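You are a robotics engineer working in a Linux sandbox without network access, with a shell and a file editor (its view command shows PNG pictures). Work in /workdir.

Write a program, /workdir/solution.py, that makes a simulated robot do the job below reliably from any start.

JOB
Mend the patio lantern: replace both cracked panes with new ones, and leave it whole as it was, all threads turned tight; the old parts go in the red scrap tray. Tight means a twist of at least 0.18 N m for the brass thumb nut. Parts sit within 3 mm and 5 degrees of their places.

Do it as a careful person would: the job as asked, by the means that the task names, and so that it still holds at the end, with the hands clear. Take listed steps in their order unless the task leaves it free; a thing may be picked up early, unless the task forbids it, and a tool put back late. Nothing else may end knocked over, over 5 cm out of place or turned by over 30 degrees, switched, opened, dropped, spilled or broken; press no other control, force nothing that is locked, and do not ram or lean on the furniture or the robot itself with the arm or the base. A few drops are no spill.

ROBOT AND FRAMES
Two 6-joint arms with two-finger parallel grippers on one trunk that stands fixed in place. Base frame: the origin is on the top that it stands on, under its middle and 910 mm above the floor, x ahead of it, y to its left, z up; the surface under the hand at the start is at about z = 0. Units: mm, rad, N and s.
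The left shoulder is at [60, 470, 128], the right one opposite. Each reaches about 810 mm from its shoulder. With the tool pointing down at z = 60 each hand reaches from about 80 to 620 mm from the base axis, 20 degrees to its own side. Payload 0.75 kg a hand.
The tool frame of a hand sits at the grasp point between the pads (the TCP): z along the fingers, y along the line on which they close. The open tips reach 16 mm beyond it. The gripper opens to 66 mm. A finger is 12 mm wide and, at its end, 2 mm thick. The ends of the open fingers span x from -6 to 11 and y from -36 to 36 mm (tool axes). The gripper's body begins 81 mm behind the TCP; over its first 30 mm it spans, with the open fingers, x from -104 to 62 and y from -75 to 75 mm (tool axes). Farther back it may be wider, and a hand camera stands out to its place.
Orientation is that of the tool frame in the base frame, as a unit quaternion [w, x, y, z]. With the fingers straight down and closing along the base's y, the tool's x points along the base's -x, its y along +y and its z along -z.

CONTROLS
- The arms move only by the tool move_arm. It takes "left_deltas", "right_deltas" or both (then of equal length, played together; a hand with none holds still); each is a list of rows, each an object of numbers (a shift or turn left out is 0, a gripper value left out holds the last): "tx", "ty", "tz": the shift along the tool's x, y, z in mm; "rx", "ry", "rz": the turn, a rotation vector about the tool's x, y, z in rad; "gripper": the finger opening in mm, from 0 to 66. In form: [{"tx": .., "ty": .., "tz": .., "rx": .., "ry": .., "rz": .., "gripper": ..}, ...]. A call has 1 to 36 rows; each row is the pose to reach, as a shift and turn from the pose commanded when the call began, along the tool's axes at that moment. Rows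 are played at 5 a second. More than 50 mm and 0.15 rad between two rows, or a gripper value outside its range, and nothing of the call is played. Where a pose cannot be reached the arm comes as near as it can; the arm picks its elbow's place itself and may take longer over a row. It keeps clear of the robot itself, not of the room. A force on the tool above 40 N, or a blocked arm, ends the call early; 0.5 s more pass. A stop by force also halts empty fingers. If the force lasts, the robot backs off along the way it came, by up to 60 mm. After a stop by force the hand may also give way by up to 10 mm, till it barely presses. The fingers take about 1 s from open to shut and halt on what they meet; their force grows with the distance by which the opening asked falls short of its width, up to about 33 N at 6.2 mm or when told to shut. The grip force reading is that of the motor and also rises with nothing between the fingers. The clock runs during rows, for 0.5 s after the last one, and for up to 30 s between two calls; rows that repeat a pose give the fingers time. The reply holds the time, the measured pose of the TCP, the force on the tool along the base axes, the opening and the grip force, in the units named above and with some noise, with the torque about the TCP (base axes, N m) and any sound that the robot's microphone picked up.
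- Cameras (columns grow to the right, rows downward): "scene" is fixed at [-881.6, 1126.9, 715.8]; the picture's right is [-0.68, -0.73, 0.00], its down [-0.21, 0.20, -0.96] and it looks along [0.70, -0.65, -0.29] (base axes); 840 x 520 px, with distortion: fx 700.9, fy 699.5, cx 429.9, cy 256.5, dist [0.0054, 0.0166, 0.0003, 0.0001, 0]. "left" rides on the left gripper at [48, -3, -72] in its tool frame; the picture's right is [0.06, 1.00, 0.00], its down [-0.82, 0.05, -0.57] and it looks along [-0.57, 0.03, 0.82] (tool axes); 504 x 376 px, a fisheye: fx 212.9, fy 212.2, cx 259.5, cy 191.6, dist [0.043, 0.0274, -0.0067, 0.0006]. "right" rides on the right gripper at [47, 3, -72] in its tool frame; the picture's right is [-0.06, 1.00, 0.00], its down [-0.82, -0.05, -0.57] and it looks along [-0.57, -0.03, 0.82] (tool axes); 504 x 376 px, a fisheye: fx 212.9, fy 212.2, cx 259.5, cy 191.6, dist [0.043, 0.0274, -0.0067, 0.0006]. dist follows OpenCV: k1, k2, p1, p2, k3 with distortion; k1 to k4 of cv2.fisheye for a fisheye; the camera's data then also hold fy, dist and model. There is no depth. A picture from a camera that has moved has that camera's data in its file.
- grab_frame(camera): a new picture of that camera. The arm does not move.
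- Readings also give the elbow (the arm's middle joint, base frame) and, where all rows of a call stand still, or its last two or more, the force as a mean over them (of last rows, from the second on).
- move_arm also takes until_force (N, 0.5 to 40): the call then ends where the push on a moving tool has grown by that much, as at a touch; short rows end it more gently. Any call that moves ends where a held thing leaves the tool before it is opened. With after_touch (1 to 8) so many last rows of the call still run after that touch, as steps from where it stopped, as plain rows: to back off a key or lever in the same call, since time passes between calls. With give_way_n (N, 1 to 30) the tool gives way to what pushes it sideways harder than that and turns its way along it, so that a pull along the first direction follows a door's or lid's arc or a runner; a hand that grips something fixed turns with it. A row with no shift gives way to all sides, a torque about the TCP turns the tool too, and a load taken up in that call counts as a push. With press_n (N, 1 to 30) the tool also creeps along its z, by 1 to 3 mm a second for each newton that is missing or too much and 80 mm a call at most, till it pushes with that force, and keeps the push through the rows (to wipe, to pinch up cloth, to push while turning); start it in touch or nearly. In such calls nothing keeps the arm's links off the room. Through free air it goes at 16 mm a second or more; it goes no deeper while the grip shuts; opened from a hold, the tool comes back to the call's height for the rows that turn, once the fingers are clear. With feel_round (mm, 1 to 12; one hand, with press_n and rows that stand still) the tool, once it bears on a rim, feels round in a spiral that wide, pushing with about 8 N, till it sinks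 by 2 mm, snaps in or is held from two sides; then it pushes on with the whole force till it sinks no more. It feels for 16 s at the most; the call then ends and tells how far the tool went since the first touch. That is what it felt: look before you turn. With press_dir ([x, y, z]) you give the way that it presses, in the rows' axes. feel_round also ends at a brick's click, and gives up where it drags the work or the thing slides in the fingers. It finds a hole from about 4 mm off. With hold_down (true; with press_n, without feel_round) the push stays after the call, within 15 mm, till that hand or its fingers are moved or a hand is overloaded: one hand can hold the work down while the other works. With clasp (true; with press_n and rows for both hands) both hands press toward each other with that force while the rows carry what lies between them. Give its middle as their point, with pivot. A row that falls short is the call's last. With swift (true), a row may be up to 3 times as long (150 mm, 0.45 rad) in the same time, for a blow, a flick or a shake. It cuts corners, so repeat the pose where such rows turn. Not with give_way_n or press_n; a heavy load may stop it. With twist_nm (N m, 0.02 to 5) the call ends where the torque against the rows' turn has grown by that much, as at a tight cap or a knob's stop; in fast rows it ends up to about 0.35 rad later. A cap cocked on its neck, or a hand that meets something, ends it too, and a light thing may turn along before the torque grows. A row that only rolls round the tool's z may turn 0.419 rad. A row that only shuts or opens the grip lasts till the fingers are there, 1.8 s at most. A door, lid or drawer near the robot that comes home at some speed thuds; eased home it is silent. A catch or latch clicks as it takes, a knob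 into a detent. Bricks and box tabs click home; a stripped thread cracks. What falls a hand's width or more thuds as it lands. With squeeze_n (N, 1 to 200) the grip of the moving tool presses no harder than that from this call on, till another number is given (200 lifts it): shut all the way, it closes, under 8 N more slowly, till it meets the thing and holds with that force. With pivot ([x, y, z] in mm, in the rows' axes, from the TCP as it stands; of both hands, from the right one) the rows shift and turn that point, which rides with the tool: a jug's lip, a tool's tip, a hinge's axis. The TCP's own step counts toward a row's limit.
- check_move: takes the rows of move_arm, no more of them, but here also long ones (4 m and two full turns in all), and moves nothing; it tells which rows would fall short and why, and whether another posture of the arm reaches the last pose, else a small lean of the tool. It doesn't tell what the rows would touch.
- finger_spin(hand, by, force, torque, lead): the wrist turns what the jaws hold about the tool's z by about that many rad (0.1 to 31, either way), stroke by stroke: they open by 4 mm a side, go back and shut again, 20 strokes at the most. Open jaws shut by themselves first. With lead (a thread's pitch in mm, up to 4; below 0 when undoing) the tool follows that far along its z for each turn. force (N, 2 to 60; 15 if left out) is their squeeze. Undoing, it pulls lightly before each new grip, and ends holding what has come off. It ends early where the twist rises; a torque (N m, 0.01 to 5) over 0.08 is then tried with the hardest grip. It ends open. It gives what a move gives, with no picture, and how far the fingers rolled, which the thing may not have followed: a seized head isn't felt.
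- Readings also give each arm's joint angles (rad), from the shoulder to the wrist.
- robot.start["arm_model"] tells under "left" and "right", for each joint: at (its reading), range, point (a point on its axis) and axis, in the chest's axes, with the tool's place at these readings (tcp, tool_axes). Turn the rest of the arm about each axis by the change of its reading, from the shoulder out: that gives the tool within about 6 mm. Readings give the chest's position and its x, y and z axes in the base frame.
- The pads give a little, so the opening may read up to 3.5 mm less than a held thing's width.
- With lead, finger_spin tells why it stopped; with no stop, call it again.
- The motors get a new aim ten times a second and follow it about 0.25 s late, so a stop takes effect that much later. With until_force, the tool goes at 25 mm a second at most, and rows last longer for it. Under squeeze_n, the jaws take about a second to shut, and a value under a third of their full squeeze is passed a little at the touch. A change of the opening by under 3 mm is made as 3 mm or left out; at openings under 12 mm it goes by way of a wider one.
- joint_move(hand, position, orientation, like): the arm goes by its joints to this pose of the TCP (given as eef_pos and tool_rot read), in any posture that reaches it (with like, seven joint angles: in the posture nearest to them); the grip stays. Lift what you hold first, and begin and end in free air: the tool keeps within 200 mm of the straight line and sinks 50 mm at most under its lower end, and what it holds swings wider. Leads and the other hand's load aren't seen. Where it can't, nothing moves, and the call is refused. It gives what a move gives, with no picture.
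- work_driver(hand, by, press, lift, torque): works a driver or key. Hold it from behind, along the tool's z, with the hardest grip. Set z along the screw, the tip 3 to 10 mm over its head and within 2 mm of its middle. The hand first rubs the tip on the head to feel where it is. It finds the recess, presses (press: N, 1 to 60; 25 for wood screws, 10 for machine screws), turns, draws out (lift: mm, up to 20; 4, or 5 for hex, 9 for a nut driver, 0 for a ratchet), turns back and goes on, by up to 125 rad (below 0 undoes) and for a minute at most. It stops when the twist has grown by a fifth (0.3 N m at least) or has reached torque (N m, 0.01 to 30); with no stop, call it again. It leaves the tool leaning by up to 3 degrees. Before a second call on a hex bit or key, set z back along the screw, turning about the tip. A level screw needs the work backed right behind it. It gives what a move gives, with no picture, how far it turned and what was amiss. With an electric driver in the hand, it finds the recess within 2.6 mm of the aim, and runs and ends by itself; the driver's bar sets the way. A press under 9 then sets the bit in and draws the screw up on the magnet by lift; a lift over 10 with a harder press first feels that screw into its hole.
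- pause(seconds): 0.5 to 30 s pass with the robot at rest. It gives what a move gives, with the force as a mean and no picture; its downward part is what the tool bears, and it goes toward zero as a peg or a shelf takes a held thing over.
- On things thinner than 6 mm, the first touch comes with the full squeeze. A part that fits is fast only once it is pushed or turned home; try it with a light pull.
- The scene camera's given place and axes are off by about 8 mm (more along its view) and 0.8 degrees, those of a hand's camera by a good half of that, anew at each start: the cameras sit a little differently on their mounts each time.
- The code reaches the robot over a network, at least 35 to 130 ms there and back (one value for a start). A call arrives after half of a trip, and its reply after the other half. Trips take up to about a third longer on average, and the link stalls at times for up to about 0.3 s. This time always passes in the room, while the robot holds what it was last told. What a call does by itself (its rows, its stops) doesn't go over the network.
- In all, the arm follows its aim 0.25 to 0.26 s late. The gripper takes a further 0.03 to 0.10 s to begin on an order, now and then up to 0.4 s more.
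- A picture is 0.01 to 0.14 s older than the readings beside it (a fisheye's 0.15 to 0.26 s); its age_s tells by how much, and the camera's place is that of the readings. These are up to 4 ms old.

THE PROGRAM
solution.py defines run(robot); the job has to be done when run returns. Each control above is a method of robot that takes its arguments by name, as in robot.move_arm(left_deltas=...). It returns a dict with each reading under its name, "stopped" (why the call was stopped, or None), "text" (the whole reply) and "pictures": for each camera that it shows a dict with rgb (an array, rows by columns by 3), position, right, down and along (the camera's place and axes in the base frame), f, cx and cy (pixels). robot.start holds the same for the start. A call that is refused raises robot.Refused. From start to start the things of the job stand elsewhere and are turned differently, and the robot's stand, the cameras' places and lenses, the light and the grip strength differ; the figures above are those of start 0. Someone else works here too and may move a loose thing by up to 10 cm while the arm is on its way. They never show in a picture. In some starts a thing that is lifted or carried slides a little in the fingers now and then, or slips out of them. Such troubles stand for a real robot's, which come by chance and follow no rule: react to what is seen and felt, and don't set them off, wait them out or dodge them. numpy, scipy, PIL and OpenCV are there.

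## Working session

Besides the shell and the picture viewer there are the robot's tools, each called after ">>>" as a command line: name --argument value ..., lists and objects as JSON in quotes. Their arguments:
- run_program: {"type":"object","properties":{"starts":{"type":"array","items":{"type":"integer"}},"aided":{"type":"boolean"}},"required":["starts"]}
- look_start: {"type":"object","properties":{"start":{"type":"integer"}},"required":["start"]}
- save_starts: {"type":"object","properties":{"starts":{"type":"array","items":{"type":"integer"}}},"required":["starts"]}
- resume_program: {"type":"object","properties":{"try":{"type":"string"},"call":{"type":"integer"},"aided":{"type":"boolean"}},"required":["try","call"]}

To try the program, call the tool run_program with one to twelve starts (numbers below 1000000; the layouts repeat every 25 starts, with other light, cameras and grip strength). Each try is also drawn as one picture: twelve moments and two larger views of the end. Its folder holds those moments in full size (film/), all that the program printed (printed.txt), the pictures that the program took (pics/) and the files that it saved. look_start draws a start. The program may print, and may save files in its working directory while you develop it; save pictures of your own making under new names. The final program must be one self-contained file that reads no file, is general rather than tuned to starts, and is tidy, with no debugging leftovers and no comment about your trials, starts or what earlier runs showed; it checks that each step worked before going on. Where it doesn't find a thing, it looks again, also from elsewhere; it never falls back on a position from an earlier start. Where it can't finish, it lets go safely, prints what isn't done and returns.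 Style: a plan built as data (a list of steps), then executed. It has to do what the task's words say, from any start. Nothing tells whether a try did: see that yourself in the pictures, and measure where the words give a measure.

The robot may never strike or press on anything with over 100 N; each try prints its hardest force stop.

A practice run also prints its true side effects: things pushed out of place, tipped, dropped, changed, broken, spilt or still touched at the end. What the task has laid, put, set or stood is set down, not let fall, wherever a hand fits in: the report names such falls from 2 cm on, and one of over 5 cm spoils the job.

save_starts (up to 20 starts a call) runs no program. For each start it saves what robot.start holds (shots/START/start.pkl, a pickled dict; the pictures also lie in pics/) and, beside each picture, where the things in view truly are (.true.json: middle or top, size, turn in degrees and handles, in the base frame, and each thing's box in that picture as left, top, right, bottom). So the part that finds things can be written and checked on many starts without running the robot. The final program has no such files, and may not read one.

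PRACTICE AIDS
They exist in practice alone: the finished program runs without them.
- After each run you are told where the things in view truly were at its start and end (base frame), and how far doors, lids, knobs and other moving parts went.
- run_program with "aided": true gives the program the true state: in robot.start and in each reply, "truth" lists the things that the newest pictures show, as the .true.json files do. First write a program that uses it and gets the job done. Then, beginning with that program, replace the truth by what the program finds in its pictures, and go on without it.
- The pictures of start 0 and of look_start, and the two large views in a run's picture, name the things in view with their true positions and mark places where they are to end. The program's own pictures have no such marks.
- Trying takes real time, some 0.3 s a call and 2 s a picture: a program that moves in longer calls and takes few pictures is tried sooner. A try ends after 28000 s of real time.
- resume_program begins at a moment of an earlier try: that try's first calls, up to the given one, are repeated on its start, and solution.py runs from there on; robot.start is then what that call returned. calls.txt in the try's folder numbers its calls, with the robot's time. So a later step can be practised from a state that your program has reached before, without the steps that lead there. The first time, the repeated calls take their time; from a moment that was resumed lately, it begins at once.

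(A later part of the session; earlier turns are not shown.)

```bash
cd /workdir && cat dev/wrap.py dev/mk.sh dev/full.py dev/res.py dev/ed.py dev/off.py dev/t26.py dev/mont.py; ls runs; cat runs/024_start12/out.txt | head -120
```

```text
# ======================================================================= development wrapper
import pickle, time, traceback
np.set_printoptions(precision=2,suppress=True,linewidth=200)
OUT=open('out.txt','w',buffering=1)
def say(*a): print(*a,file=OUT)
class Log:
    def __init__(s,robot): s.r=robot; s.calls=[]; s.start=robot.start; s.Refused=robot.Refused; s.calls.append(('start',{},robot.start)); s.t=robot.start.get('t',0); s.base=0
    def __getattr__(s,n):
        def f(**k):
            r=getattr(s.r,n)(**k); s.calls.append((n,k,r)); s.t=r.get('t',s.t)
            extra=[l for l in r['text'].split('\n') if not l.startswith(('t:','left_','right_','chest','left joints','right joints','taken','stops so far'))]
            if extra: say('   #',s.n(),n,extra)
            return r
        return f
    def n(s): return len(s.calls)-1+s.base
    def save(s): pickle.dump(s.calls,open('log.pkl','wb'))
LOG=None
def trace(name,show,owner=None):
    g=globals(); f=getattr(owner,name) if owner else g[name]
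    def w(*a,**k):
        t=time.process_time(); r=f(*a,**k)
        m=show(r,*a,**k)
        if m is not None: say(f'[{LOG.n()} t{LOG.t:.0f}] {name}',m,f'({time.process_time()-t:.1f}s)' if time.process_time()-t>1 else '')
        return r
    if owner: setattr(owner,name,w)
    else: g[name]=w
def P(T): return f'({T[0,3]:.1f},{T[1,3]:.1f},{T[2,3]:.1f} yaw {yaw_of(T)/DEG:.1f} tilt {tilt_of(T)/DEG:.1f})'
def TW(T): return twist(T)*[1,1,1,57.3,57.3,57.3]
def FT(a): return f"F {a.reading('contact_force')} o {a.opening}"
def TRUTH(names):
    r=LOG.calls[-1][2]
    return ' '.join(f"<{t['name']} {t['centre']} {t['yaw']} {t['tilt']}>" for t in r.get('truth',[]) if 'centre' in t and any(t['name'].endswith(n) for n in names))
TN={'lantern':['patio lantern'],'block':['block'],'tray':['tray'],'roof':['roof'],'frame':['frame'],'first nut':['nut'],'second nut':['nut']}
trace('recognise',lambda r,w,v,n,*a,**k:f'{v.arm.side} {n} '+('NONE' if r is None else f'{P(v.pose@r.pose)} q {r.quality:.2f} n {r.count} ')+TRUTH(TN[n]))
trace('fit_mount',lambda r,s,v:f'{s} {TW(inv(MOUNT[s])@r)}')
trace('crack_marks',lambda r,*a:' '.join(f'{k}:{n}/{s:.2f}' for k,(n,s) in enumerate(r) if n>100) or None)
trace('plan_walk',lambda r,*a:str(None if r is None else [int(i) for i in r]))
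trace('pivot',lambda r,w,c,an:f'{c} {an/DEG:.0f} -> {P(w.poses["lantern"])}')
trace('approach',lambda r,w,a,n,*x,**k:f'{a.side} {n} at {P(r@DOWN)} err {TW(inv(r)@a.tool)} q {a.joints}')
trace('seize',lambda r,a,n,T:f'{a.side} {n} {FT(a)}')
trace('measure_load',lambda r,w,a,*x:f'{a.load.name} in hand {TW(a.load.pose@DOWN)}')
trace('descend',lambda r,a,f,l,*x,**k:f'z {l[2,3]:.1f} lag {r:.1f} xy {(a.tool-l)[:2,3]} {FT(a)}')
trace('touch_down',lambda r,a,T,*x:f'{(a.tool-T)[2,3]:.1f} at {P(a.tool@a.load.pose)}')
trace('jiggle',lambda r,a,p,m:f'{len(m)} -> {carry(a.tool,p)} {FT(a)}',Arm)
trace('comes_free',lambda r,a:f'{r}')
trace('resisting_twist',lambda r,a:f'{r:.2f} q5 {a.joints[5]:.2f}')
trace('measure_pane',lambda r,w,a:f'{r:.1f} {TW(a.load.pose@PANE_GRASP)}')
def dump(world,path):
    d={k:v for k,v in world.__dict__.items() if k not in('robot','arms','sightings')}
    d={k:(('arm',v.side) if isinstance(v,Arm) else v) for k,v in d.items()}
    arms=[{k:(tuple(v) if isinstance(v,Load) else v) for k,v in a.__dict__.items() if k not in('robot',)} for a in world.arms]
    for a in arms: a['reply']={k:v for k,v in a['reply'].items() if k!='pictures'}
    pickle.dump((d,arms,LOG.n()),open(path,'wb'))
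def undump(world,path):
    d,arms,n=pickle.load(open(path,'rb'))
    for a,s in zip(world.arms,arms):
        a.__dict__.update(s); a.load=Load(*a.load) if a.load else None
    for k,v in d.items(): setattr(world,k,[a for a in world.arms if a.side==v[1]][0] if isinstance(v,tuple) and v[:1]==('arm',) else v)
    LOG.base=n
def steps(robot,first=0,last=99,source=None):
    w=World(robot)
    if source: undump(w,f'/workdir/runs/{source}/step{first}.pkl')
    for i,step in list(enumerate(PLAN))[first:last+1]:
        dump(w,f'step{i}.pkl'); say(f'=== STEP {i} call {LOG.n()} t {LOG.t:.0f}: {step.words}')
        step.action(w,*step.arguments)
        if i==0: say('misfit',calibrate(w),[a.offsets/DEG for a in w.arms],{n:P(T) for n,T in w.poses.items()})
        if i==1: say('cracked',w.cracked)
    dump(w,f'step{i+1}.pkl'); say(f'=== END call {LOG.n()} t {LOG.t:.0f}')
    return w
def run(robot):
    global LOG
    LOG=Log(robot)
    try: main(LOG)
    except Exception: say(traceback.format_exc()); print('FAILED',traceback.format_exc()[-300:])
    finally: LOG.save()
cd /workdir; cat src/[a-z]_*.py dev/wrap.py "$@" > solution.py
def main(robot): steps(robot)
import sys,re,glob,os
run,first=sys.argv[1],int(sys.argv[2]); last=int(sys.argv[3]) if len(sys.argv)>3 else 99
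d=glob.glob(f'/workdir/runs/{run}*')[0]
open('/workdir/dev/cur.py','w').write(f'def main(robot): steps(robot,{first},{last},"{os.path.basename(d)}")\n')
os.system('sh /workdir/dev/mk.sh dev/cur.py')
print(os.path.basename(d),[l for l in open(d+'/out.txt') if l.startswith(f'=== STEP {first} ')])
def sub(path,old,new,count=1):
    path='/workdir/'+path
    s=open(path).read(); assert old in s,(path,old); open(path,'w').write(s.replace(old,new,count))
def swap(path,name,new):
    "replace a top-level def (or method) by name"
    import re
    path='/workdir/'+path; s=open(path).read()
    m=re.search(r'^( *)def '+name+r'\(.*?(?=^\1\S|^\S|\Z)',s,re.S|re.M); assert m,name
    # extend: regex stops at the first line of the same or lower indent after the def line
    start=m.start(); ind=m.group(1); lines=s[start:].split('\n'); n=1
    while n<len(lines) and (not lines[n].strip() or lines[n].startswith(ind+' ')): n+=1
    while not lines[n-1].strip(): n-=1
    open(path,'w').write(s[:start]+new.strip('\n')+'\n'+'\n'.join(lines[n:]))
"offline harness: all of src + helpers"
import glob,pickle,sys,time
for f in sorted(glob.glob('/workdir/src/[a-z]_*.py')): exec(compile(open(f).read(),f,'exec'))
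np.set_printoptions(precision=2,suppress=True,linewidth=190)
def load(run): return pickle.load(open(glob.glob(f'/workdir/runs/{run}*/log.pkl')[0],'rb'))
def P(T): return f'({T[0,3]:.1f},{T[1,3]:.1f},{T[2,3]:.1f} yaw {yaw_of(T)/DEG:.1f} tilt {tilt_of(T)/DEG:.1f})'
class Fake:
    def __init__(s,start): s.start=start
def undump(world,path):
    d,arms,*_=pickle.load(open(path,'rb'))
    for a,s in zip(world.arms,arms):
        a.__dict__.update(s); a.load=Load(*a.load) if a.load else None
    for k,v in d.items(): setattr(world,k,[a for a in world.arms if a.side==v[1]][0] if isinstance(v,tuple) and v[:1]==('arm',) else v)
def world_of(run,name='survey.pkl',log=None):
    C=load(log or run); w=World(Fake(C[0][2])); undump(w,glob.glob(f'/workdir/runs/{run}*/{name}')[0]); return w,C
def views_of(w,C):
    last=None
    for i,(n,k,r) in enumerate(C):
        if 'left_eef_pos' in r: last=r
        if n=='grab_frame' and k['camera']!='scene':
            a=w.arms[k['camera']=='right']; keep=a.reply; a.reply=last
            v=View(r['pictures'][k['camera']]); v.arm,v.joints,v.opening,v.pose,v.tool,v.call=a,a.joints,a.opening,a.tool@a.mount,a.tool,i
            a.reply=keep; v.load=None; yield v
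def draw(view,outs=(),scale=3,crop=None,extra=(),text=None):
    im=np.clip(view.rgb[...,::-1]*190,0,255).astype(np.uint8)
    im=cv2.resize(im,None,fx=scale,fy=scale,interpolation=cv2.INTER_CUBIC)
    Q=lambda p:tuple(int(v) for v in np.round(((p+0.5)*scale-0.5)*16))
    for o,T in outs:
        e=o.misfit(T)
        for p,r in zip(view.project(carry(T,o.points)),e):
            cv2.circle(im,Q(p),20,(0,255,0) if abs(r)<0.5 else (0,255,255) if abs(r)<1 else (0,0,255),-1,cv2.LINE_AA,4)
    for p in extra: cv2.circle(im,Q(p),20,(255,0,255),-1,cv2.LINE_AA,4)
    if crop: im=im[int(crop[1]*scale):int(crop[3]*scale),int(crop[0]*scale):int(crop[2]*scale)].copy()
    if text: cv2.putText(im,str(text),(4,16),0,0.55,(0,255,255),2)
    return im
def grid(ims,cols,out='/workdir/dev/m.png'):
    ims=list(ims)
    while len(ims)%cols: ims.append(ims[0]*0)
    cv2.imwrite(out,np.vstack([np.hstack(ims[i:i+cols]) for i in range(0,len(ims),cols)]))
exec(open('/workdir/dev/off.py').read())
w,C=world_of('024','step9.pkl'); V={v.call+93:v for v in views_of(w,C)}; a=w.arms[1]
print(list(V))
ims=[]
for c in (338,342,377,380):
    v=V[c]; T=inv(a.mount)@inv(PANE_GRASP)
    pts=carry(T,[(46.5,y,z) for y in (-1.5,1.5) for z in (0,113)]+[(41.5,0,0),(51.5,0,0)])
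    ims.append(draw(v,(),6,(225,30,285,150),extra=v.project(pts)))
grid(ims,4)
import sys,cv2,numpy as np,os
def mont(files,out,cols=3,scale=1.3):
    ims=[]
    for f in files:
        im=cv2.imread(f) if isinstance(f,str) else f
        im=cv2.resize(im,(int(504*scale),int(376*scale)),interpolation=cv2.INTER_CUBIC if im.shape[1]<504*scale else cv2.INTER_AREA)
        if isinstance(f,str): cv2.putText(im,os.path.basename(f)[:-4],(4,16),0,0.55,(0,255,255),2)
        ims.append(im)
    while len(ims)%cols: ims.append(ims[0]*0)
    cv2.imwrite(out,np.vstack([np.hstack(ims[i:i+cols]) for i in range(0,len(ims),cols)]))
if __name__=='__main__':
    mont(sys.argv[3:],'/workdir/dev/m.png',int(sys.argv[1]),float(sys.argv[2]))
003_start6
004_start1
004_start10
004_start13
005_start1
006_start18
006_start7
007_start20
007_start6
008_start2
009_start2
010_start2
011_start2
012_start2
013_start13
013_start2
014_start8
015_start8
016_start8
017_start8
018_start8
019_start8
020_start8
021_start3
022_start3
023_start12
024_start12
=== STEP 3 call 93 t 207: take off the first nut
[98 t219] recognise right lantern (220.5,-73.2,0.2 yaw 14.8 tilt 0.4) q 0.99 n 137 <patio lantern [224.0, -72.0, 85.0] 15.0 0> 
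[99 t222] approach right lantern at (258.1,-8.0,175.3 yaw -89.5 tilt 0.0) err [ 0.07  0.47  0.24 -0.06  0.03 -0.02] q [ 1.17  0.53  0.98 -0.    1.6   2.74] 
[123 t281] comes_free False 
[128 t292] comes_free True 
[129 t293] seize right first nut F [-1.3 -3.  -2. ] o 23.2 
[136 t309] measure_load first nut in hand [-0.89 -0.17 17.45 -0.18 -0.05  0.  ] 
[138 t312] descend z 22.4 lag 0.4 xy [ 0.39 -0.81] F [1.3 0.3 1.5] o 23.2 
[139 t312] descend z 19.4 lag 0.7 xy [ 0.6  -0.11] F [0.9 0.5 1.5] o 23.2 
[140 t314] descend z 16.4 lag 1.7 xy [ 0.2  -0.31] F [-0.4 -0.5  8.9] o 23.2 
[141 t314] descend z 13.4 lag 4.6 xy [ 0.21 -0.32] F [-1.6 -3.3 14.9] o 23.2 
[141 t314] touch_down 0.6 at (370.3,-210.4,0.6 yaw 60.0 tilt 0.5) 
[146 t322] recognise right first nut (369.9,-210.8,2.1 yaw 60.0 tilt 0.0) q 1.00 n 39 <brass thumb nut [187.0, -136.0, 165.0] 15.0 0> <brass thumb nut [373.0, -210.0, 9.0] -98.0 0> 
=== STEP 4 call 146 t 322: take off the second nut
[153 t340] recognise right lantern (220.9,-72.6,0.3 yaw 14.6 tilt 0.2) q 0.98 n 198 <patio lantern [224.0, -72.0, 85.0] 15.0 0> 
[154 t343] approach right lantern at (183.3,-136.1,176.0 yaw -86.9 tilt 0.0) err [ 0.51  0.22 -0.65 -0.11  0.16  0.03] q [ 1.22  0.    1.75 -0.    1.37  2.74] 
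[180 t404] comes_free False 
[187 t417] comes_free False 
[192 t428] comes_free True 
[193 t429] seize right second nut F [-0.3 -0.9 -2.6] o 23.2 
[200 t445] measure_load second nut in hand [-0.03 -0.11 18.68 -0.03  0.35  0.  ] 
[202 t448] descend z 23.7 lag 0.5 xy [-1.12 -0.14] F [1.3 0.4 2. ] o 23.2 
[203 t449] descend z 20.7 lag -0.3 xy [-0.71  0.45] F [1.2 1.2 1.4] o 23.2 
[204 t450] descend z 17.7 lag 2.0 xy [-0.81  0.06] F [-0.4  0.5 12.2] o 23.2 
[205 t451] descend z 14.7 lag 4.8 xy [-0.71  0.15] F [-4.2 -3.3 17.3] o 23.2 
[205 t451] touch_down 0.8 at (409.2,-269.8,0.8 yaw 60.0 tilt 0.2) 
[210 t459] recognise right second nut (408.3,-269.9,2.0 yaw 60.0 tilt 0.0) q 1.00 n 38 <brass thumb nut [411.0, -269.0, 9.0] -142.0 0> <brass thumb nut [373.0, -210.0, 9.0] -98.0 0> 
=== STEP 5 call 210 t 459: take off the roof
[217 t473] recognise right lantern (221.8,-71.9,-0.2 yaw 14.7 tilt 0.3) q 1.00 n 195 <patio lantern [224.0, -72.0, 85.0] 15.0 0> 
[224 t485] approach right lantern at (221.2,-71.4,195.8 yaw 59.7 tilt 0.0) err [0.17 0.05 0.09 0.1  0.19 0.06] q [ 1.19  0.24  1.36 -0.    1.52  0.16] 
[225 t486] seize right roof F [-0.3 -1.2  0.3] o 33.2 
[233 t504] measure_load roof in hand [ 0.49 -0.14 42.36  0.35 -0.09 45.04] 
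[235 t507] descend z 47.4 lag 0.6 xy [-1.26  0.24] F [ 0.7 -0.1  0. ] o 33.2 
[236 t508] descend z 44.4 lag -0.3 xy [-1.55  0.25] F [0.7 0.4 1.7] o 33.2 
[237 t509] descend z 41.4 lag 2.3 xy [-1.44  0.25] F [-3.2  0.  12.1] o 33.2 
[237 t509] touch_down 1.3 at (378.6,-419.8,1.3 yaw -30.0 tilt 0.0) 
[242 t517] recognise right roof (378.8,-419.8,1.6 yaw -30.0 tilt 0.2) q 1.00 n 192 <lantern roof [382.0, -419.0, 36.0] -29.0 0> 
=== STEP 6 call 242 t 517: take off the frame
[246 t525] recognise right lantern (222.4,-71.4,0.2 yaw 14.6 tilt 0.5) q 0.69 n 322 <patio lantern [224.0, -72.0, 85.0] 15.0 0> (1.7s)
[248 t531] approach right lantern at (234.5,-123.0,158.7 yaw 14.6 tilt 0.0) err [ 0.37 -0.61 -0.45  0.21 -0.04 -0.  ] q [ 1.11  0.12  1.66 -0.01  1.34  0.86] (1.8s)
[249 t533] seize right frame F [0.5 3.  2.4] o 21.6 
[255 t547] measure_load frame in hand [-0.26 53.03 16.06  0.05 -0.31 -0.01] 
[257 t550] descend z 23.0 lag 0.2 xy [-1.12  1.52] F [-0.8 -0.6  1. ] o 21.6 
[258 t551] descend z 20.0 lag -0.4 xy [-1.71  1.81] F [-0.3 -1.4  1.1] o 21.6 
[259 t552] descend z 17.0 lag 0.4 xy [-0.73  0.79] F [ 0.9 -0.5  5.1] o 21.6 
[260 t553] descend z 14.0 lag 2.6 xy [-0.61  0.9 ] F [-0.7  3.1 18.1] o 21.6 
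[260 t553] touch_down 0.6 at (289.4,-599.0,0.8 yaw -59.8 tilt 0.3) 
[265 t560] recognise right frame (289.6,-599.2,1.5 yaw -59.9 tilt 0.7) q 1.00 n 270 <lantern frame [294.0, -597.0, 5.0] -59.0 0> 
=== STEP 7 call 265 t 560: scrap the first cracked pane
[268 t566] recognise left tray (216.2,199.8,-1.8 yaw 70.4 tilt 0.2) q 0.95 n 155 <red scrap tray [216.0, 200.0, 15.0] 71.0 0> <lolly stand tray [430.0, -420.0, -212.0] 180.0 0> 
[272 t577] recognise right lantern (222.4,-71.9,1.1 yaw 14.5 tilt 0.2) q 0.87 n 193 <patio lantern [224.0, -72.0, 85.0] 15.0 0> 
[273 t580] approach right lantern at (223.3,-122.9,128.2 yaw 14.5 tilt 0.0) err [-0.1   0.25  1.23  0.09  0.14  0.13] q [ 1.14  0.13  1.75 -0.    1.24  0.89] 
[274 t581] seize right pane F [0.8 0.3 0.7] o 1.8 
[280 t606] seize left pane F [ 4.2 -2.3  2.2] o 1.8 
[287 t626] descend z 79.2 lag -0.3 xy [-0.    0.16] F [-0.2  0.   1.4] o 1.8 
[288 t627] descend z 76.2 lag -0.7 xy [-0.19  0.16] F [ 0.7 -0.2  1.8] o 1.8 
[289 t628] descend z 73.2 lag 1.0 xy [ 0.04 -0.35] F [0.4 0.  4.3] o 1.8 
[290 t629] descend z 70.2 lag 2.3 xy [ 0.11 -0.38] F [ 2.2 -0.1  5.9] o 1.8 
[290 t629] touch_down 0.3 at (164.9,119.2,1.5 yaw 145.2 tilt 45.2) 
=== STEP 8 call 294 t 642: scrap the second cracked pane
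[297 t648] recognise left tray (216.6,200.0,-3.3 yaw 70.5 tilt 0.1) q 0.96 n 148 <red scrap tray [216.0, 200.0, 15.0] 71.0 0> 
[301 t658] recognise right lantern (221.1,-71.2,0.8 yaw 14.7 tilt 0.1) q 0.94 n 242 <patio lantern [224.0, -72.0, 85.0] 15.0 0> 
[303 t662] approach right lantern at (272.2,-69.9,127.8 yaw 104.7 tilt 0.0) err [-0.1   0.61 -0.55 -0.03  0.12 -0.13] q [ 1.09  0.35  1.43 -0.    1.34 -0.73] 
[304 t664] seize right pane F [0.5 1.3 0.2] o 1.8 
[311 t688] seize left pane F [ 0.4 -0.7  0.1] o 1.8 
[318 t710] descend z 80.7 lag -0.6 xy [-0.15  0.41] F [0.3 0.4 2.1] o 1.8 
[319 t711] descend z 77.7 lag 0.0 xy [ 0.19 -0.1 ] F [1.9 0.8 2.1] o 1.8 
[320 t712] descend z 74.7 lag 1.1 xy [ 0.71 -0.7 ] F [0.9 0.9 4.1] o 1.8 
[321 t712] descend z 71.7 lag 2.9 xy [ 0.76 -1.1 ] F [1.4 0.7 5.8] o 1.8 
[321 t712] touch_down 0.9 at (162.4,131.3,4.7 yaw 130.9 tilt 45.1) 
=== STEP 9 call 325 t 725: fit the first new pane
[328 t730] recognise right block (228.3,-278.3,0.4 yaw 71.0 tilt 0.1) q 1.00 n 81 <pane block [231.0, -279.0, 17.0] 71.0 0> 
[332 t737] approach right block at (200.9,-281.0,107.3 yaw 71.0 tilt 0.0) err [ 0.09  0.43  0.28  0.16 -0.09  0.22] q [ 0.94 -0.32  2.32 -0.01  1.11 -0.29] 
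[333 t738] seize right pane F [0.2 0.7 0.6] o 1.8 
[338 t750] measure_pane 0.0 [ 0.07 -1.55 -0.06  0.17  0.04 -0.06] 
[342 t757] recognise right lantern (221.2,-72.1,-0.1 yaw 14.8 tilt 0.2) q 0.85 n 146 <patio lantern [224.0, -72.0, 85.0] 15.0 0> 
[348 t766] descend z 245.7 lag -1.8 xy [-0.67 -0.97] F [1.8 6.5 2.6] o 1.8 
[349 t767] descend z 240.0 lag -0.9 xy [-0.05 -0.26] F [1.8 3.2 2.7] o 1.8 
[350 t768] descend z 239.5 lag -0.2 xy [ 1.08 -0.05] F [2.9 5.1 2. ] o 1.8 
[351 t769] descend z 235.0 lag -1.4 xy [ 0.9  -0.23] F [3.1 4.  2.8] o 1.8 
[352 t770] descend z 231.7 lag -0.6 xy [ 0.81 -0.61] F [2.6 2.4 2.7] o 1.8 
[353 t772] descend z 223.0 lag 0.2 xy [-0.04 -0.82] F [-2.7 -4.9 -2.3] o 1.8 
[354 t774] descend z 209.0 lag 0.4 xy [-0.13 -1.28] F [1.3 0.5 2.2] o 1.8 
[355 t775] descend z 174.0 lag 0.1 xy [ 0.23 -0.89] F [-0.4  0.2  2.1] o 1.8 
[356 t777] descend z 139.0 lag 0.6 xy [ 0.49 -1.01] F [ 0.3 -0.8  3.3] o 1.8 
[358 t779] descend z 134.0 lag 0.2 xy [ 0.4  -1.09] F [ 0.4 -0.5  2.4] o 1.8 
[359 t780] descend z 131.0 lag 0.3 xy [ 0.6  -1.09] F [ 0.2 -1.8  2.9] o 1.8 
[360 t781] descend z 128.0 lag -0.0 xy [ 0.71 -1.19] F [-0.4  0.6  2. ] o 1.8 
[361 t782] descend z 125.0 lag 1.3 xy [ 0.41 -1.27] F [-0.4  0.3 10.9] o 1.8 
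[362 t783] descend z 122.0 lag 4.1 xy [ 0.41 -1.17] F [ 1.1 -0.4 18. ] o 1.8 
[362 t783] touch_down -0.9 at (234.5,-121.1,27.2 yaw -165.3 tilt 0.2) 
=== STEP 10 call 365 t 789: fit the second new pane
[369 t797] recognise right block (228.3,-277.7,0.9 yaw 70.9 tilt 0.1) q 1.00 n 81 <pane block [231.0, -279.0, 17.0] 71.0 0> 
[372 t803] approach right block at (248.2,-296.8,107.8 yaw 70.9 tilt 0.0) err [ 0.06  0.08 -0.01 -0.06 -0.07  0.19] q [ 0.75 -0.25  2.26 -0.    1.11 -0.48] 
[373 t804] seize right pane F [ 1.9 -0.4 -0.3] o 1.8 
[377 t813] measure_pane 0.0 [-0.16  0.28  0.1  -0.19  0.03 -0.04] 
[380 t817] recognise right lantern (221.1,-70.9,0.3 yaw 14.7 tilt 0.1) q 0.74 n 110 <patio lantern [224.0, -72.0, 85.0] 15.0 0> 
[382 t820] descend z 246.2 lag 0.5 xy [0.05 0.2 ] F [4.4 7.7 2.6] o 1.8 
[383 t822] descend z 240.5 lag -0.5 xy [0.06 0.52] F [4.  7.7 2.7] o 1.8 
[384 t823] descend z 240.0 lag -0.2 xy [-0.66  0.77] F [3.  9.1 2.4] o 1.8 
[385 t824] descend z 235.5 lag 0.2 xy [-0.77  0.49] F [3.9 8.6 3.1] o 1.8 
[386 t825] descend z 232.2 lag 0.4 xy [-0.88  0.31] F [1.1 4.4 1. ] o 1.8 
[387 t827] descend z 223.5 lag 1.7 xy [-0.03 -0.4 ] F [-2.8 -5.4 -2.8] o 1.8 
[388 t828] descend z 209.5 lag 1.3 xy [-0.11 -0.66] F [4.  9.1 3.4] o 1.8 
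[389 t830] descend z 174.5 lag 1.6 xy [-0.05 -0.46] F [0.2 0.6 2. ] o 1.8 
[390 t832] descend z 139.5 lag 0.5 xy [0.32 0.41] F [-0.6  0.5  2.2] o 1.8 
[392 t834] descend z 134.5 lag 1.1 xy [0.02 0.63] F [0.5 0.4 2.6] o 1.8 
[393 t835] descend z 131.5 lag 0.2 xy [-0.48 -0.06] F [0.6 1.  2.2] o 1.8 
[394 t836] descend z 128.5 lag 0.8 xy [0.03 0.24] F [0.  0.2 2.3] o 1.8 
[395 t837] descend z 125.5 lag 1.3 xy [-0.36 -0.35] F [1.4 0.4 9.1] o 1.8 
[396 t838] descend z 122.5 lag 4.1 xy [ 0.54 -0.05] F [ 0.4  2.6 17.4] o 1.8 
[396 t838] touch_down -0.9 at (270.2,-58.3,27.6 yaw -75.3 tilt 0.3) 
=== STEP 11 call 399 t 844: put back the frame
[403 t852] recognise right frame (289.3,-598.2,1.4 yaw -59.9 tilt 0.6) q 1.00 n 278 <lantern frame [294.0, -597.0, 5.0] -59.0 0> 
[405 t857] approach right frame at (262.7,-552.3,16.9 yaw 30.1 tilt 0.0) err [ 0.58  0.38 -0.19  0.21 -0.11  0.15] q [-0.38 -0.17  2.55 -0.    0.73 -0.9 ] 
[406 t859] seize right frame F [-1.6  1.  -0.1] o 21.6 
[412 t872] recognise right lantern (221.1,-71.8,1.2 yaw 15.1 tilt 0.3) q 0.70 n 46 <patio lantern [224.0, -72.0, 85.0] 15.0 0> 
[414 t874] measure_load frame in hand [  0.26 -53.06  15.82  -0.39  -0.36  89.92] 
[419 t881] descend z 188.5 lag 1.1 xy [0.32 0.62] F [0.2 0.7 1. ] o 21.6 
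[420 t882] descend z 183.5 lag 0.1 xy [-0.18  0.34] F [0.4 0.5 0.2] o 21.6 
```

```bash
cd /workdir && sh dev/mk.sh dev/full.py && sed -n 120,230p runs/024_start12/out.txt | cut -c1-170 | grep -v resisting
```

```text
[420 t882] descend z 183.5 lag 0.1 xy [-0.18  0.34] F [0.4 0.5 0.2] o 21.6 
[421 t883] descend z 180.0 lag 1.7 xy [-0.07  0.14] F [0.1 1.5 0.2] o 21.6 
[422 t885] descend z 170.0 lag 0.1 xy [-0.26  0.88] F [-0.2  1.3  1.1] o 21.6 
[423 t886] descend z 163.5 lag 1.5 xy [-0.25  1.19] F [-1.7  0.4  2.9] o 21.6 
[424 t888] descend z 158.5 lag 0.1 xy [-0.35  0.41] F [0.8 0.4 4.8] o 21.6 
=== STEP 12 call 427 t 894: put back the roof
[430 t898] recognise right lantern (222.2,-71.8,0.1 yaw 14.9 tilt 0.3) q 0.71 n 331 <patio lantern [224.0, -72.0, 85.0] 15.0 0> (1.6s)
[434 t907] recognise right roof (378.6,-419.8,1.7 yaw -29.9 tilt 0.2) q 1.00 n 191 <lantern roof [382.0, -419.0, 36.0] -29.0 0> 
[441 t919] approach right roof at (378.6,-419.8,44.7 yaw 15.1 tilt 0.0) err [-0.12 -0.16 -0.75  0.01 -0.02 -0.09] q [ 0.16  0.07  2.14 -0.    0.91 -0.1 ] 
[442 t920] seize right roof F [-0.7 -1.2 -0.1] o 33.2 
[450 t938] measure_load roof in hand [ 0.24 -0.12 43.87  0.02 -0.1  45.13] 
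[460 t952] descend z 215.5 lag 0.9 xy [0.19 0.27] F [ 1.5  5.1 -0.5] o 33.2 
[461 t954] descend z 210.5 lag 0.1 xy [0.3  0.49] F [ 1.6  5.1 -0.2] o 33.2 
[462 t954] descend z 207.0 lag -1.7 xy [0.4 0.5] F [ 2.5  6.3 -0.7] o 33.2 
[463 t956] descend z 200.5 lag 0.5 xy [0.61 0.81] F [ 1.2  3.1 -0.4] o 33.2 
[464 t957] descend z 195.5 lag 1.7 xy [0.42 0.72] F [0.8 4.7 9.1] o 33.2 
=== STEP 13 call 467 t 963: put back the first nut
[474 t977] recognise right first nut (369.4,-210.7,2.9 yaw 60.0 tilt 0.0) q 1.00 n 39 <brass thumb nut [411.0, -269.0, 9.0] -142.0 0> <brass thumb nut [373.0, -210.0, 9.0
[475 t981] approach right first nut at (369.4,-210.7,21.4 yaw 15.0 tilt 0.0) err [ 0.56 -0.43 -0.24  0.1  -0.05 -0.06] q [ 0.7   0.34  1.84 -0.01  0.94  0.45] 
[476 t982] seize right first nut F [-0.7 -0.2 -0.5] o 23.2 
[483 t999] recognise right lantern (220.6,-71.7,0.1 yaw 14.6 tilt 0.2) q 1.00 n 70 <patio lantern [224.0, -72.0, 85.0] 15.0 0> 
[485 t1000] measure_load first nut in hand [ -0.95  -0.16  20.45  -0.24   0.91 -44.94] 
[495 t1015] descend z 191.8 lag -2.1 xy [ 0.2  -0.09] F [3.9 9.9 2.6] o 23.2 
[496 t1016] descend z 186.8 lag -2.1 xy [-0.29  0.03] F [ 3.7 10.2  2.3] o 23.2 
[497 t1017] descend z 184.3 lag 0.2 xy [-0.19 -0.07] F [ 0.7  2.4 -0.5] o 23.2 
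[498 t1018] descend z 179.3 lag 4.2 xy [-0.29 -0.26] F [3.6 8.5 5.5] o 23.2 
=== STEP 14 call 501 t 1024: tighten the first nut
[504 t1027] recognise right lantern (224.8,-70.6,1.5 yaw 16.1 tilt 1.5) q 0.87 n 94 <patio lantern [224.0, -72.0, 85.0] 15.0 0> 
[507 t1032] approach right lantern at (256.9,-8.2,183.7 yaw -134.2 tilt 0.0) err [ 0.42  0.38 -0.16 -0.    0.09 -0.04] q [ 1.17  0.53  0.95 -0.    1.63 -2.77] 
   # 559 move_arm ['stopped in row 15 (right hand): the torque grew by the amount asked; the commanded pose is now the measured one']
=== STEP 15 call 568 t 1147: put back the second nut
[572 t1158] recognise right second nut (408.0,-270.4,3.1 yaw 60.0 tilt 0.0) q 1.00 n 40 <brass thumb nut [411.0, -269.0, 9.0] -142.0 0> <brass thumb nut [259.0, -7.0, 165
[575 t1164] approach right second nut at (408.0,-270.4,21.6 yaw 60.0 tilt 0.0) err [ 0.25  0.15 -0.43 -0.08  0.05 -0.25] q [ 0.53  0.33  1.85 -0.    0.94 -0.52] 
[576 t1166] seize right second nut F [-0.7  0.2 -0.2] o 23.2 
[583 t1182] recognise right lantern (221.1,-71.8,0.4 yaw 15.4 tilt 0.3) q 1.00 n 142 <patio lantern [223.0, -72.0, 85.0] 16.0 0> 
[585 t1183] measure_load second nut in hand [-0.88 -0.08 20.27 -0.05  0.46  0.35] 
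[589 t1189] descend z 192.3 lag -0.2 xy [-0.28 -0.7 ] F [0.2 0.  2.3] o 23.2 
[590 t1190] descend z 187.3 lag -0.2 xy [-0.17 -0.29] F [0.2 0.4 1.6] o 23.2 
[591 t1191] descend z 184.8 lag 0.4 xy [-0.36  0.22] F [-1.1  0.6  1.5] o 23.2 
[592 t1192] descend z 179.8 lag 4.6 xy [-0.66 -0.28] F [-1.6  0.1 17.4] o 23.2 
=== STEP 16 call 595 t 1198: tighten the second nut
[598 t1201] recognise right lantern (221.8,-71.2,0.1 yaw 15.2 tilt 0.4) q 0.63 n 166 <patio lantern [223.0, -72.0, 85.0] 16.0 0> 
[600 t1206] approach right lantern at (183.7,-135.5,180.4 yaw -133.0 tilt 0.0) err [ 0.41  0.52 -0.25 -0.06  0.1  -0.33] q [ 1.22  0.    1.73 -0.01  1.38 -2.74] 
   # 633 move_arm ['stopped in row 15 (right hand): the torque grew by the amount asked; the commanded pose is now the measured one']
=== STEP 17 call 642 t 1292: walk the lantern home
[642 t1292] plan_walk [] 
=== STEP 18 call 642 t 1292: clear the hands
=== END call 644 t 1302
```

>>> run_program --starts '[1,4,5,7]' --aided true

```text
start 1: the program ran to its end; ended at 1146 s after 521 calls; force stops 0; side effects: lantern pane is still touched; lantern pane does not stay where it was left; picture: runs/025_start1/film.png
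truly, at the start (base frame, mm): patio lantern middle [159.0, -4.0, 85.0], turned 84.0 degrees; lantern pane middle [227.0, -209.0, 65.0], turned 88.0 degrees; lantern pane middle [174.0, -207.0, 65.0], turned 88.0 degrees; lantern pane middle [110.0, 1.0, 85.0], turned 84.0 degrees; lantern pane middle [154.0, -53.0, 85.0], turned 174.0 degrees; lantern frame middle [159.0, -4.0, 148.0], turned 84.0 degrees; lantern roof middle [159.0, -4.0, 189.0], turned 84.0 degrees; brass thumb nut middle [206.0, -61.0, 165.0], turned 84.0 degrees; brass thumb nut middle [112.0, 54.0, 165.0], turned 84.0 degrees; cracked pane middle [209.0, -9.0, 85.0], turned 84.0 degrees; cracked pane middle [164.0, 46.0, 85.0], turned 174.0 degrees; scrap tray top [235.0, 238.0, 4.0], turned 100.0 degrees; pane block middle [201.0, -208.0, 17.0], turned 88.0 degrees; red scrap tray middle [235.0, 238.0, 15.0], turned 100.0 degrees
truly, at the end (base frame, mm): patio lantern middle [288.0, -68.0, 85.0], turned -51.0 degrees; lantern pane middle [256.0, -28.0, 95.0], turned 39.0 degrees; lantern pane middle [327.0, -37.0, 85.0], turned 129.0 degrees; lantern pane middle [236.0, 265.0, 6.0], turned 3.0 degrees; lantern pane middle [246.0, 214.0, 9.0], turned -25.0 degrees; brass thumb nut middle [412.0, -241.0, 9.0], turned 170.0 degrees; brass thumb nut middle [362.0, -281.0, 9.0], turned -144.0 degrees; cracked pane middle [249.0, -99.0, 85.0], turned -51.0 degrees; cracked pane middle [319.0, -107.0, 85.0], turned 39.0 degrees; scrap tray top [235.0, 238.0, 4.0], turned 100.0 degrees; pane block middle [200.0, -208.0, 17.0], turned 88.0 degrees; red scrap tray middle [235.0, 238.0, 15.0], turned 100.0 degrees; leaflet middle [-183.0, -132.0, 133.0], turned 87.0 degrees
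FAILED ^^^^^^^^^^^^^
  File "solution.py", line 1861, in w
    t=time.process_time(); r=f(*a,**k)
                             ~^^^^^^^^
  File "solution.py", line 1225, in touch_down
    raise Trouble(f"the {arm.load.name} meets something too early")
<run_path>.Trouble: the pane meets something too early

start 4: the program ran to its end; ended at 1185 s after 593 calls; force stops 0; side effects: lantern pane is still touched; picture: runs/025_start4/film.png
truly, at the start (base frame, mm): patio lantern middle [358.0, -36.0, 85.0], turned 115.0 degrees; lantern pane middle [239.0, -245.0, 65.0], turned 90.0 degrees; lantern pane middle [186.0, -244.0, 65.0], turned 90.0 degrees; lantern pane middle [313.0, -58.0, 85.0], turned 115.0 degrees; lantern pane middle [379.0, -82.0, 85.0], turned -155.0 degrees; lantern frame middle [358.0, -36.0, 148.0], turned 115.0 degrees; lantern roof middle [358.0, -36.0, 189.0], turned 115.0 degrees; brass thumb nut middle [428.0, -62.0, 165.0], turned 115.0 degrees; brass thumb nut middle [288.0, -11.0, 165.0], turned 115.0 degrees; cracked pane middle [403.0, -15.0, 85.0], turned 115.0 degrees; cracked pane middle [337.0, 9.0, 85.0], turned -155.0 degrees; scrap tray top [177.0, 232.0, 4.0], turned 92.0 degrees; pane block middle [213.0, -245.0, 17.0], turned 90.0 degrees; red scrap tray middle [177.0, 232.0, 15.0], turned 92.0 degrees
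truly, at the end (base frame, mm): patio lantern middle [350.0, -143.0, 85.0], turned 115.0 degrees; lantern pane middle [327.0, -97.0, 211.0], turned 25.0 degrees; lantern pane middle [395.0, -121.0, 85.0], turned 115.0 degrees; lantern pane middle [305.0, -164.0, 85.0], turned 115.0 degrees; lantern pane middle [372.0, -188.0, 85.0], turned -155.0 degrees; lantern frame middle [359.0, -548.0, 5.0], turned 30.0 degrees; lantern roof middle [399.0, -348.0, 36.0], turned 90.0 degrees; brass thumb nut middle [197.0, 0.0, 9.0], turned 35.0 degrees; brass thumb nut middle [228.0, 43.0, 9.0], turned 20.0 degrees; cracked pane middle [178.0, 266.0, 6.0], turned -173.0 degrees; cracked pane middle [182.0, 209.0, 8.0], turned 148.0 degrees; scrap tray top [177.0, 232.0, 4.0], turned 92.0 degrees; pane block middle [213.0, -245.0, 17.0], turned 90.0 degrees; red scrap tray middle [177.0, 232.0, 15.0], turned 92.0 degrees
FAILED            ~~~~~^^^^^^^
  File "solution.py", line 1905, in steps
    step.action(w,*step.arguments)
    ~~~~~~~~~~~^^^^^^^^^^^^^^^^^^^
  File "solution.py", line 1811, in fit_pane
    raise Trouble("a new pane doesn't go into its grooves")
<run_path>.Trouble: a new pane doesn't go into its grooves

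start 5: the program ran to its end; ended at 1220 s after 602 calls; force stops 0; side effects: lantern pane is still touched; picture: runs/025_start5/film.png
truly, at the start (base frame, mm): patio lantern middle [286.0, 75.0, 85.0], turned 23.0 degrees; lantern pane middle [306.0, -201.0, 65.0], turned 74.0 degrees; lantern pane middle [255.0, -186.0, 65.0], turned 74.0 degrees; lantern pane middle [266.0, 121.0, 85.0], turned 23.0 degrees; lantern pane middle [240.0, 56.0, 85.0], turned 113.0 degrees; lantern frame middle [286.0, 75.0, 148.0], turned 23.0 degrees; lantern roof middle [286.0, 75.0, 189.0], turned 23.0 degrees; brass thumb nut middle [258.0, 6.0, 165.0], turned 23.0 degrees; brass thumb nut middle [313.0, 144.0, 165.0], turned 23.0 degrees; cracked pane middle [306.0, 29.0, 85.0], turned 23.0 degrees; scrap tray top [316.0, 352.0, 4.0], turned 101.0 degrees; pane block middle [280.0, -193.0, 17.0], turned 74.0 degrees; red scrap tray middle [316.0, 352.0, 15.0], turned 101.0 degrees
truly, at the end (base frame, mm): patio lantern middle [276.0, -25.0, 85.0], turned -80.0 degrees; lantern pane middle [306.0, -201.0, 65.0], turned 74.0 degrees; lantern pane middle [225.0, -19.0, 212.0], turned 100.0 degrees; lantern pane middle [326.0, -16.0, 85.0], turned -80.0 degrees; lantern pane middle [267.0, 24.0, 85.0], turned 10.0 degrees; lantern roof middle [397.0, -380.0, 36.0], turned -120.0 degrees; brass thumb nut middle [428.0, -229.0, 9.0], turned 159.0 degrees; brass thumb nut middle [416.0, -161.0, 9.0], turned 111.0 degrees; cracked pane middle [323.0, 321.0, 6.0], turned -10.0 degrees; cracked pane middle [325.0, 310.0, 9.0], turned -20.0 degrees; scrap tray top [316.0, 352.0, 4.0], turned 101.0 degrees; pane block middle [281.0, -193.0, 17.0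], turned 74.0 degrees; red scrap tray middle [316.0, 352.0, 15.0], turned 101.0 degrees; leaflet middle [-172.0, -44.0, 133.0], turned 88.0 degrees
FAILED            ~~~~~^^^^^^^
  File "solution.py", line 1905, in steps
    step.action(w,*step.arguments)
    ~~~~~~~~~~~^^^^^^^^^^^^^^^^^^^
  File "solution.py", line 1811, in fit_pane
    raise Trouble("a new pane doesn't go into its grooves")
<run_path>.Trouble: a new pane doesn't go into its grooves

start 7: the program ran to its end; ended at 597 s after 275 calls; force stops 0; side effects: none; picture: runs/025_start7/film.png
truly, at the start (base frame, mm): patio lantern middle [76.0, 163.0, 85.0], turned -59.0 degrees; lantern pane middle [231.0, 350.0, 65.0], turned -71.0 degrees; lantern pane middle [282.0, 367.0, 65.0], turned -71.0 degrees; lantern pane middle [118.0, 189.0, 85.0], turned -59.0 degrees; lantern pane middle [49.0, 206.0, 85.0], turned 31.0 degrees; lantern frame middle [76.0, 163.0, 148.0], turned -59.0 degrees; lantern roof middle [76.0, 163.0, 189.0], turned -59.0 degrees; brass thumb nut middle [3.0, 180.0, 165.0], turned -59.0 degrees; brass thumb nut middle [148.0, 146.0, 165.0], turned -59.0 degrees; cracked pane middle [102.0, 120.0, 85.0], turned 31.0 degrees; scrap tray top [223.0, -149.0, 4.0], turned -90.0 degrees; pane block middle [257.0, 359.0, 17.0], turned -71.0 degrees
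truly, at the end (base frame, mm): patio lantern middle [204.0, 130.0, 85.0], turned 37.0 degrees; lantern pane middle [231.0, 350.0, 65.0], turned -71.0 degrees; lantern pane middle [282.0, 367.0, 65.0], turned -71.0 degrees; lantern pane middle [173.0, 170.0, 85.0], turned 37.0 degrees; lantern frame middle [204.0, 130.0, 148.0], turned 37.0 degrees; lantern roof middle [204.0, 130.0, 189.0], turned 37.0 degrees; brass thumb nut middle [346.0, 23.0, 9.0], turned -129.0 degrees; brass thumb nut middle [214.0, 204.0, 171.0], turned 126.0 degrees; cracked pane middle [234.0, 90.0, 85.0], turned 37.0 degrees; cracked pane middle [244.0, 160.0, 85.0], turned 127.0 degrees; scrap tray top [223.0, -149.0, 4.0], turned -90.0 degrees; pane block middle [257.0, 359.0, 17.0], turned -71.0 degrees; red scrap tray middle [223.0, -149.0, 15.0], turned -90.0 degrees; lolly stand middle [70.0, 150.0, -158.0], turned -90.0 degrees
FAILED (robot)
                     ~~~~~^^^^^^^
  File "solution.py", line 1905, in steps
    step.action(w,*step.arguments)
    ~~~~~~~~~~~^^^^^^^^^^^^^^^^^^^
  File "solution.py", line 1552, in unscrew
    raise Trouble(f"the {name} doesn't come off")
<run_path>.Trouble: the second nut doesn't come off
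```

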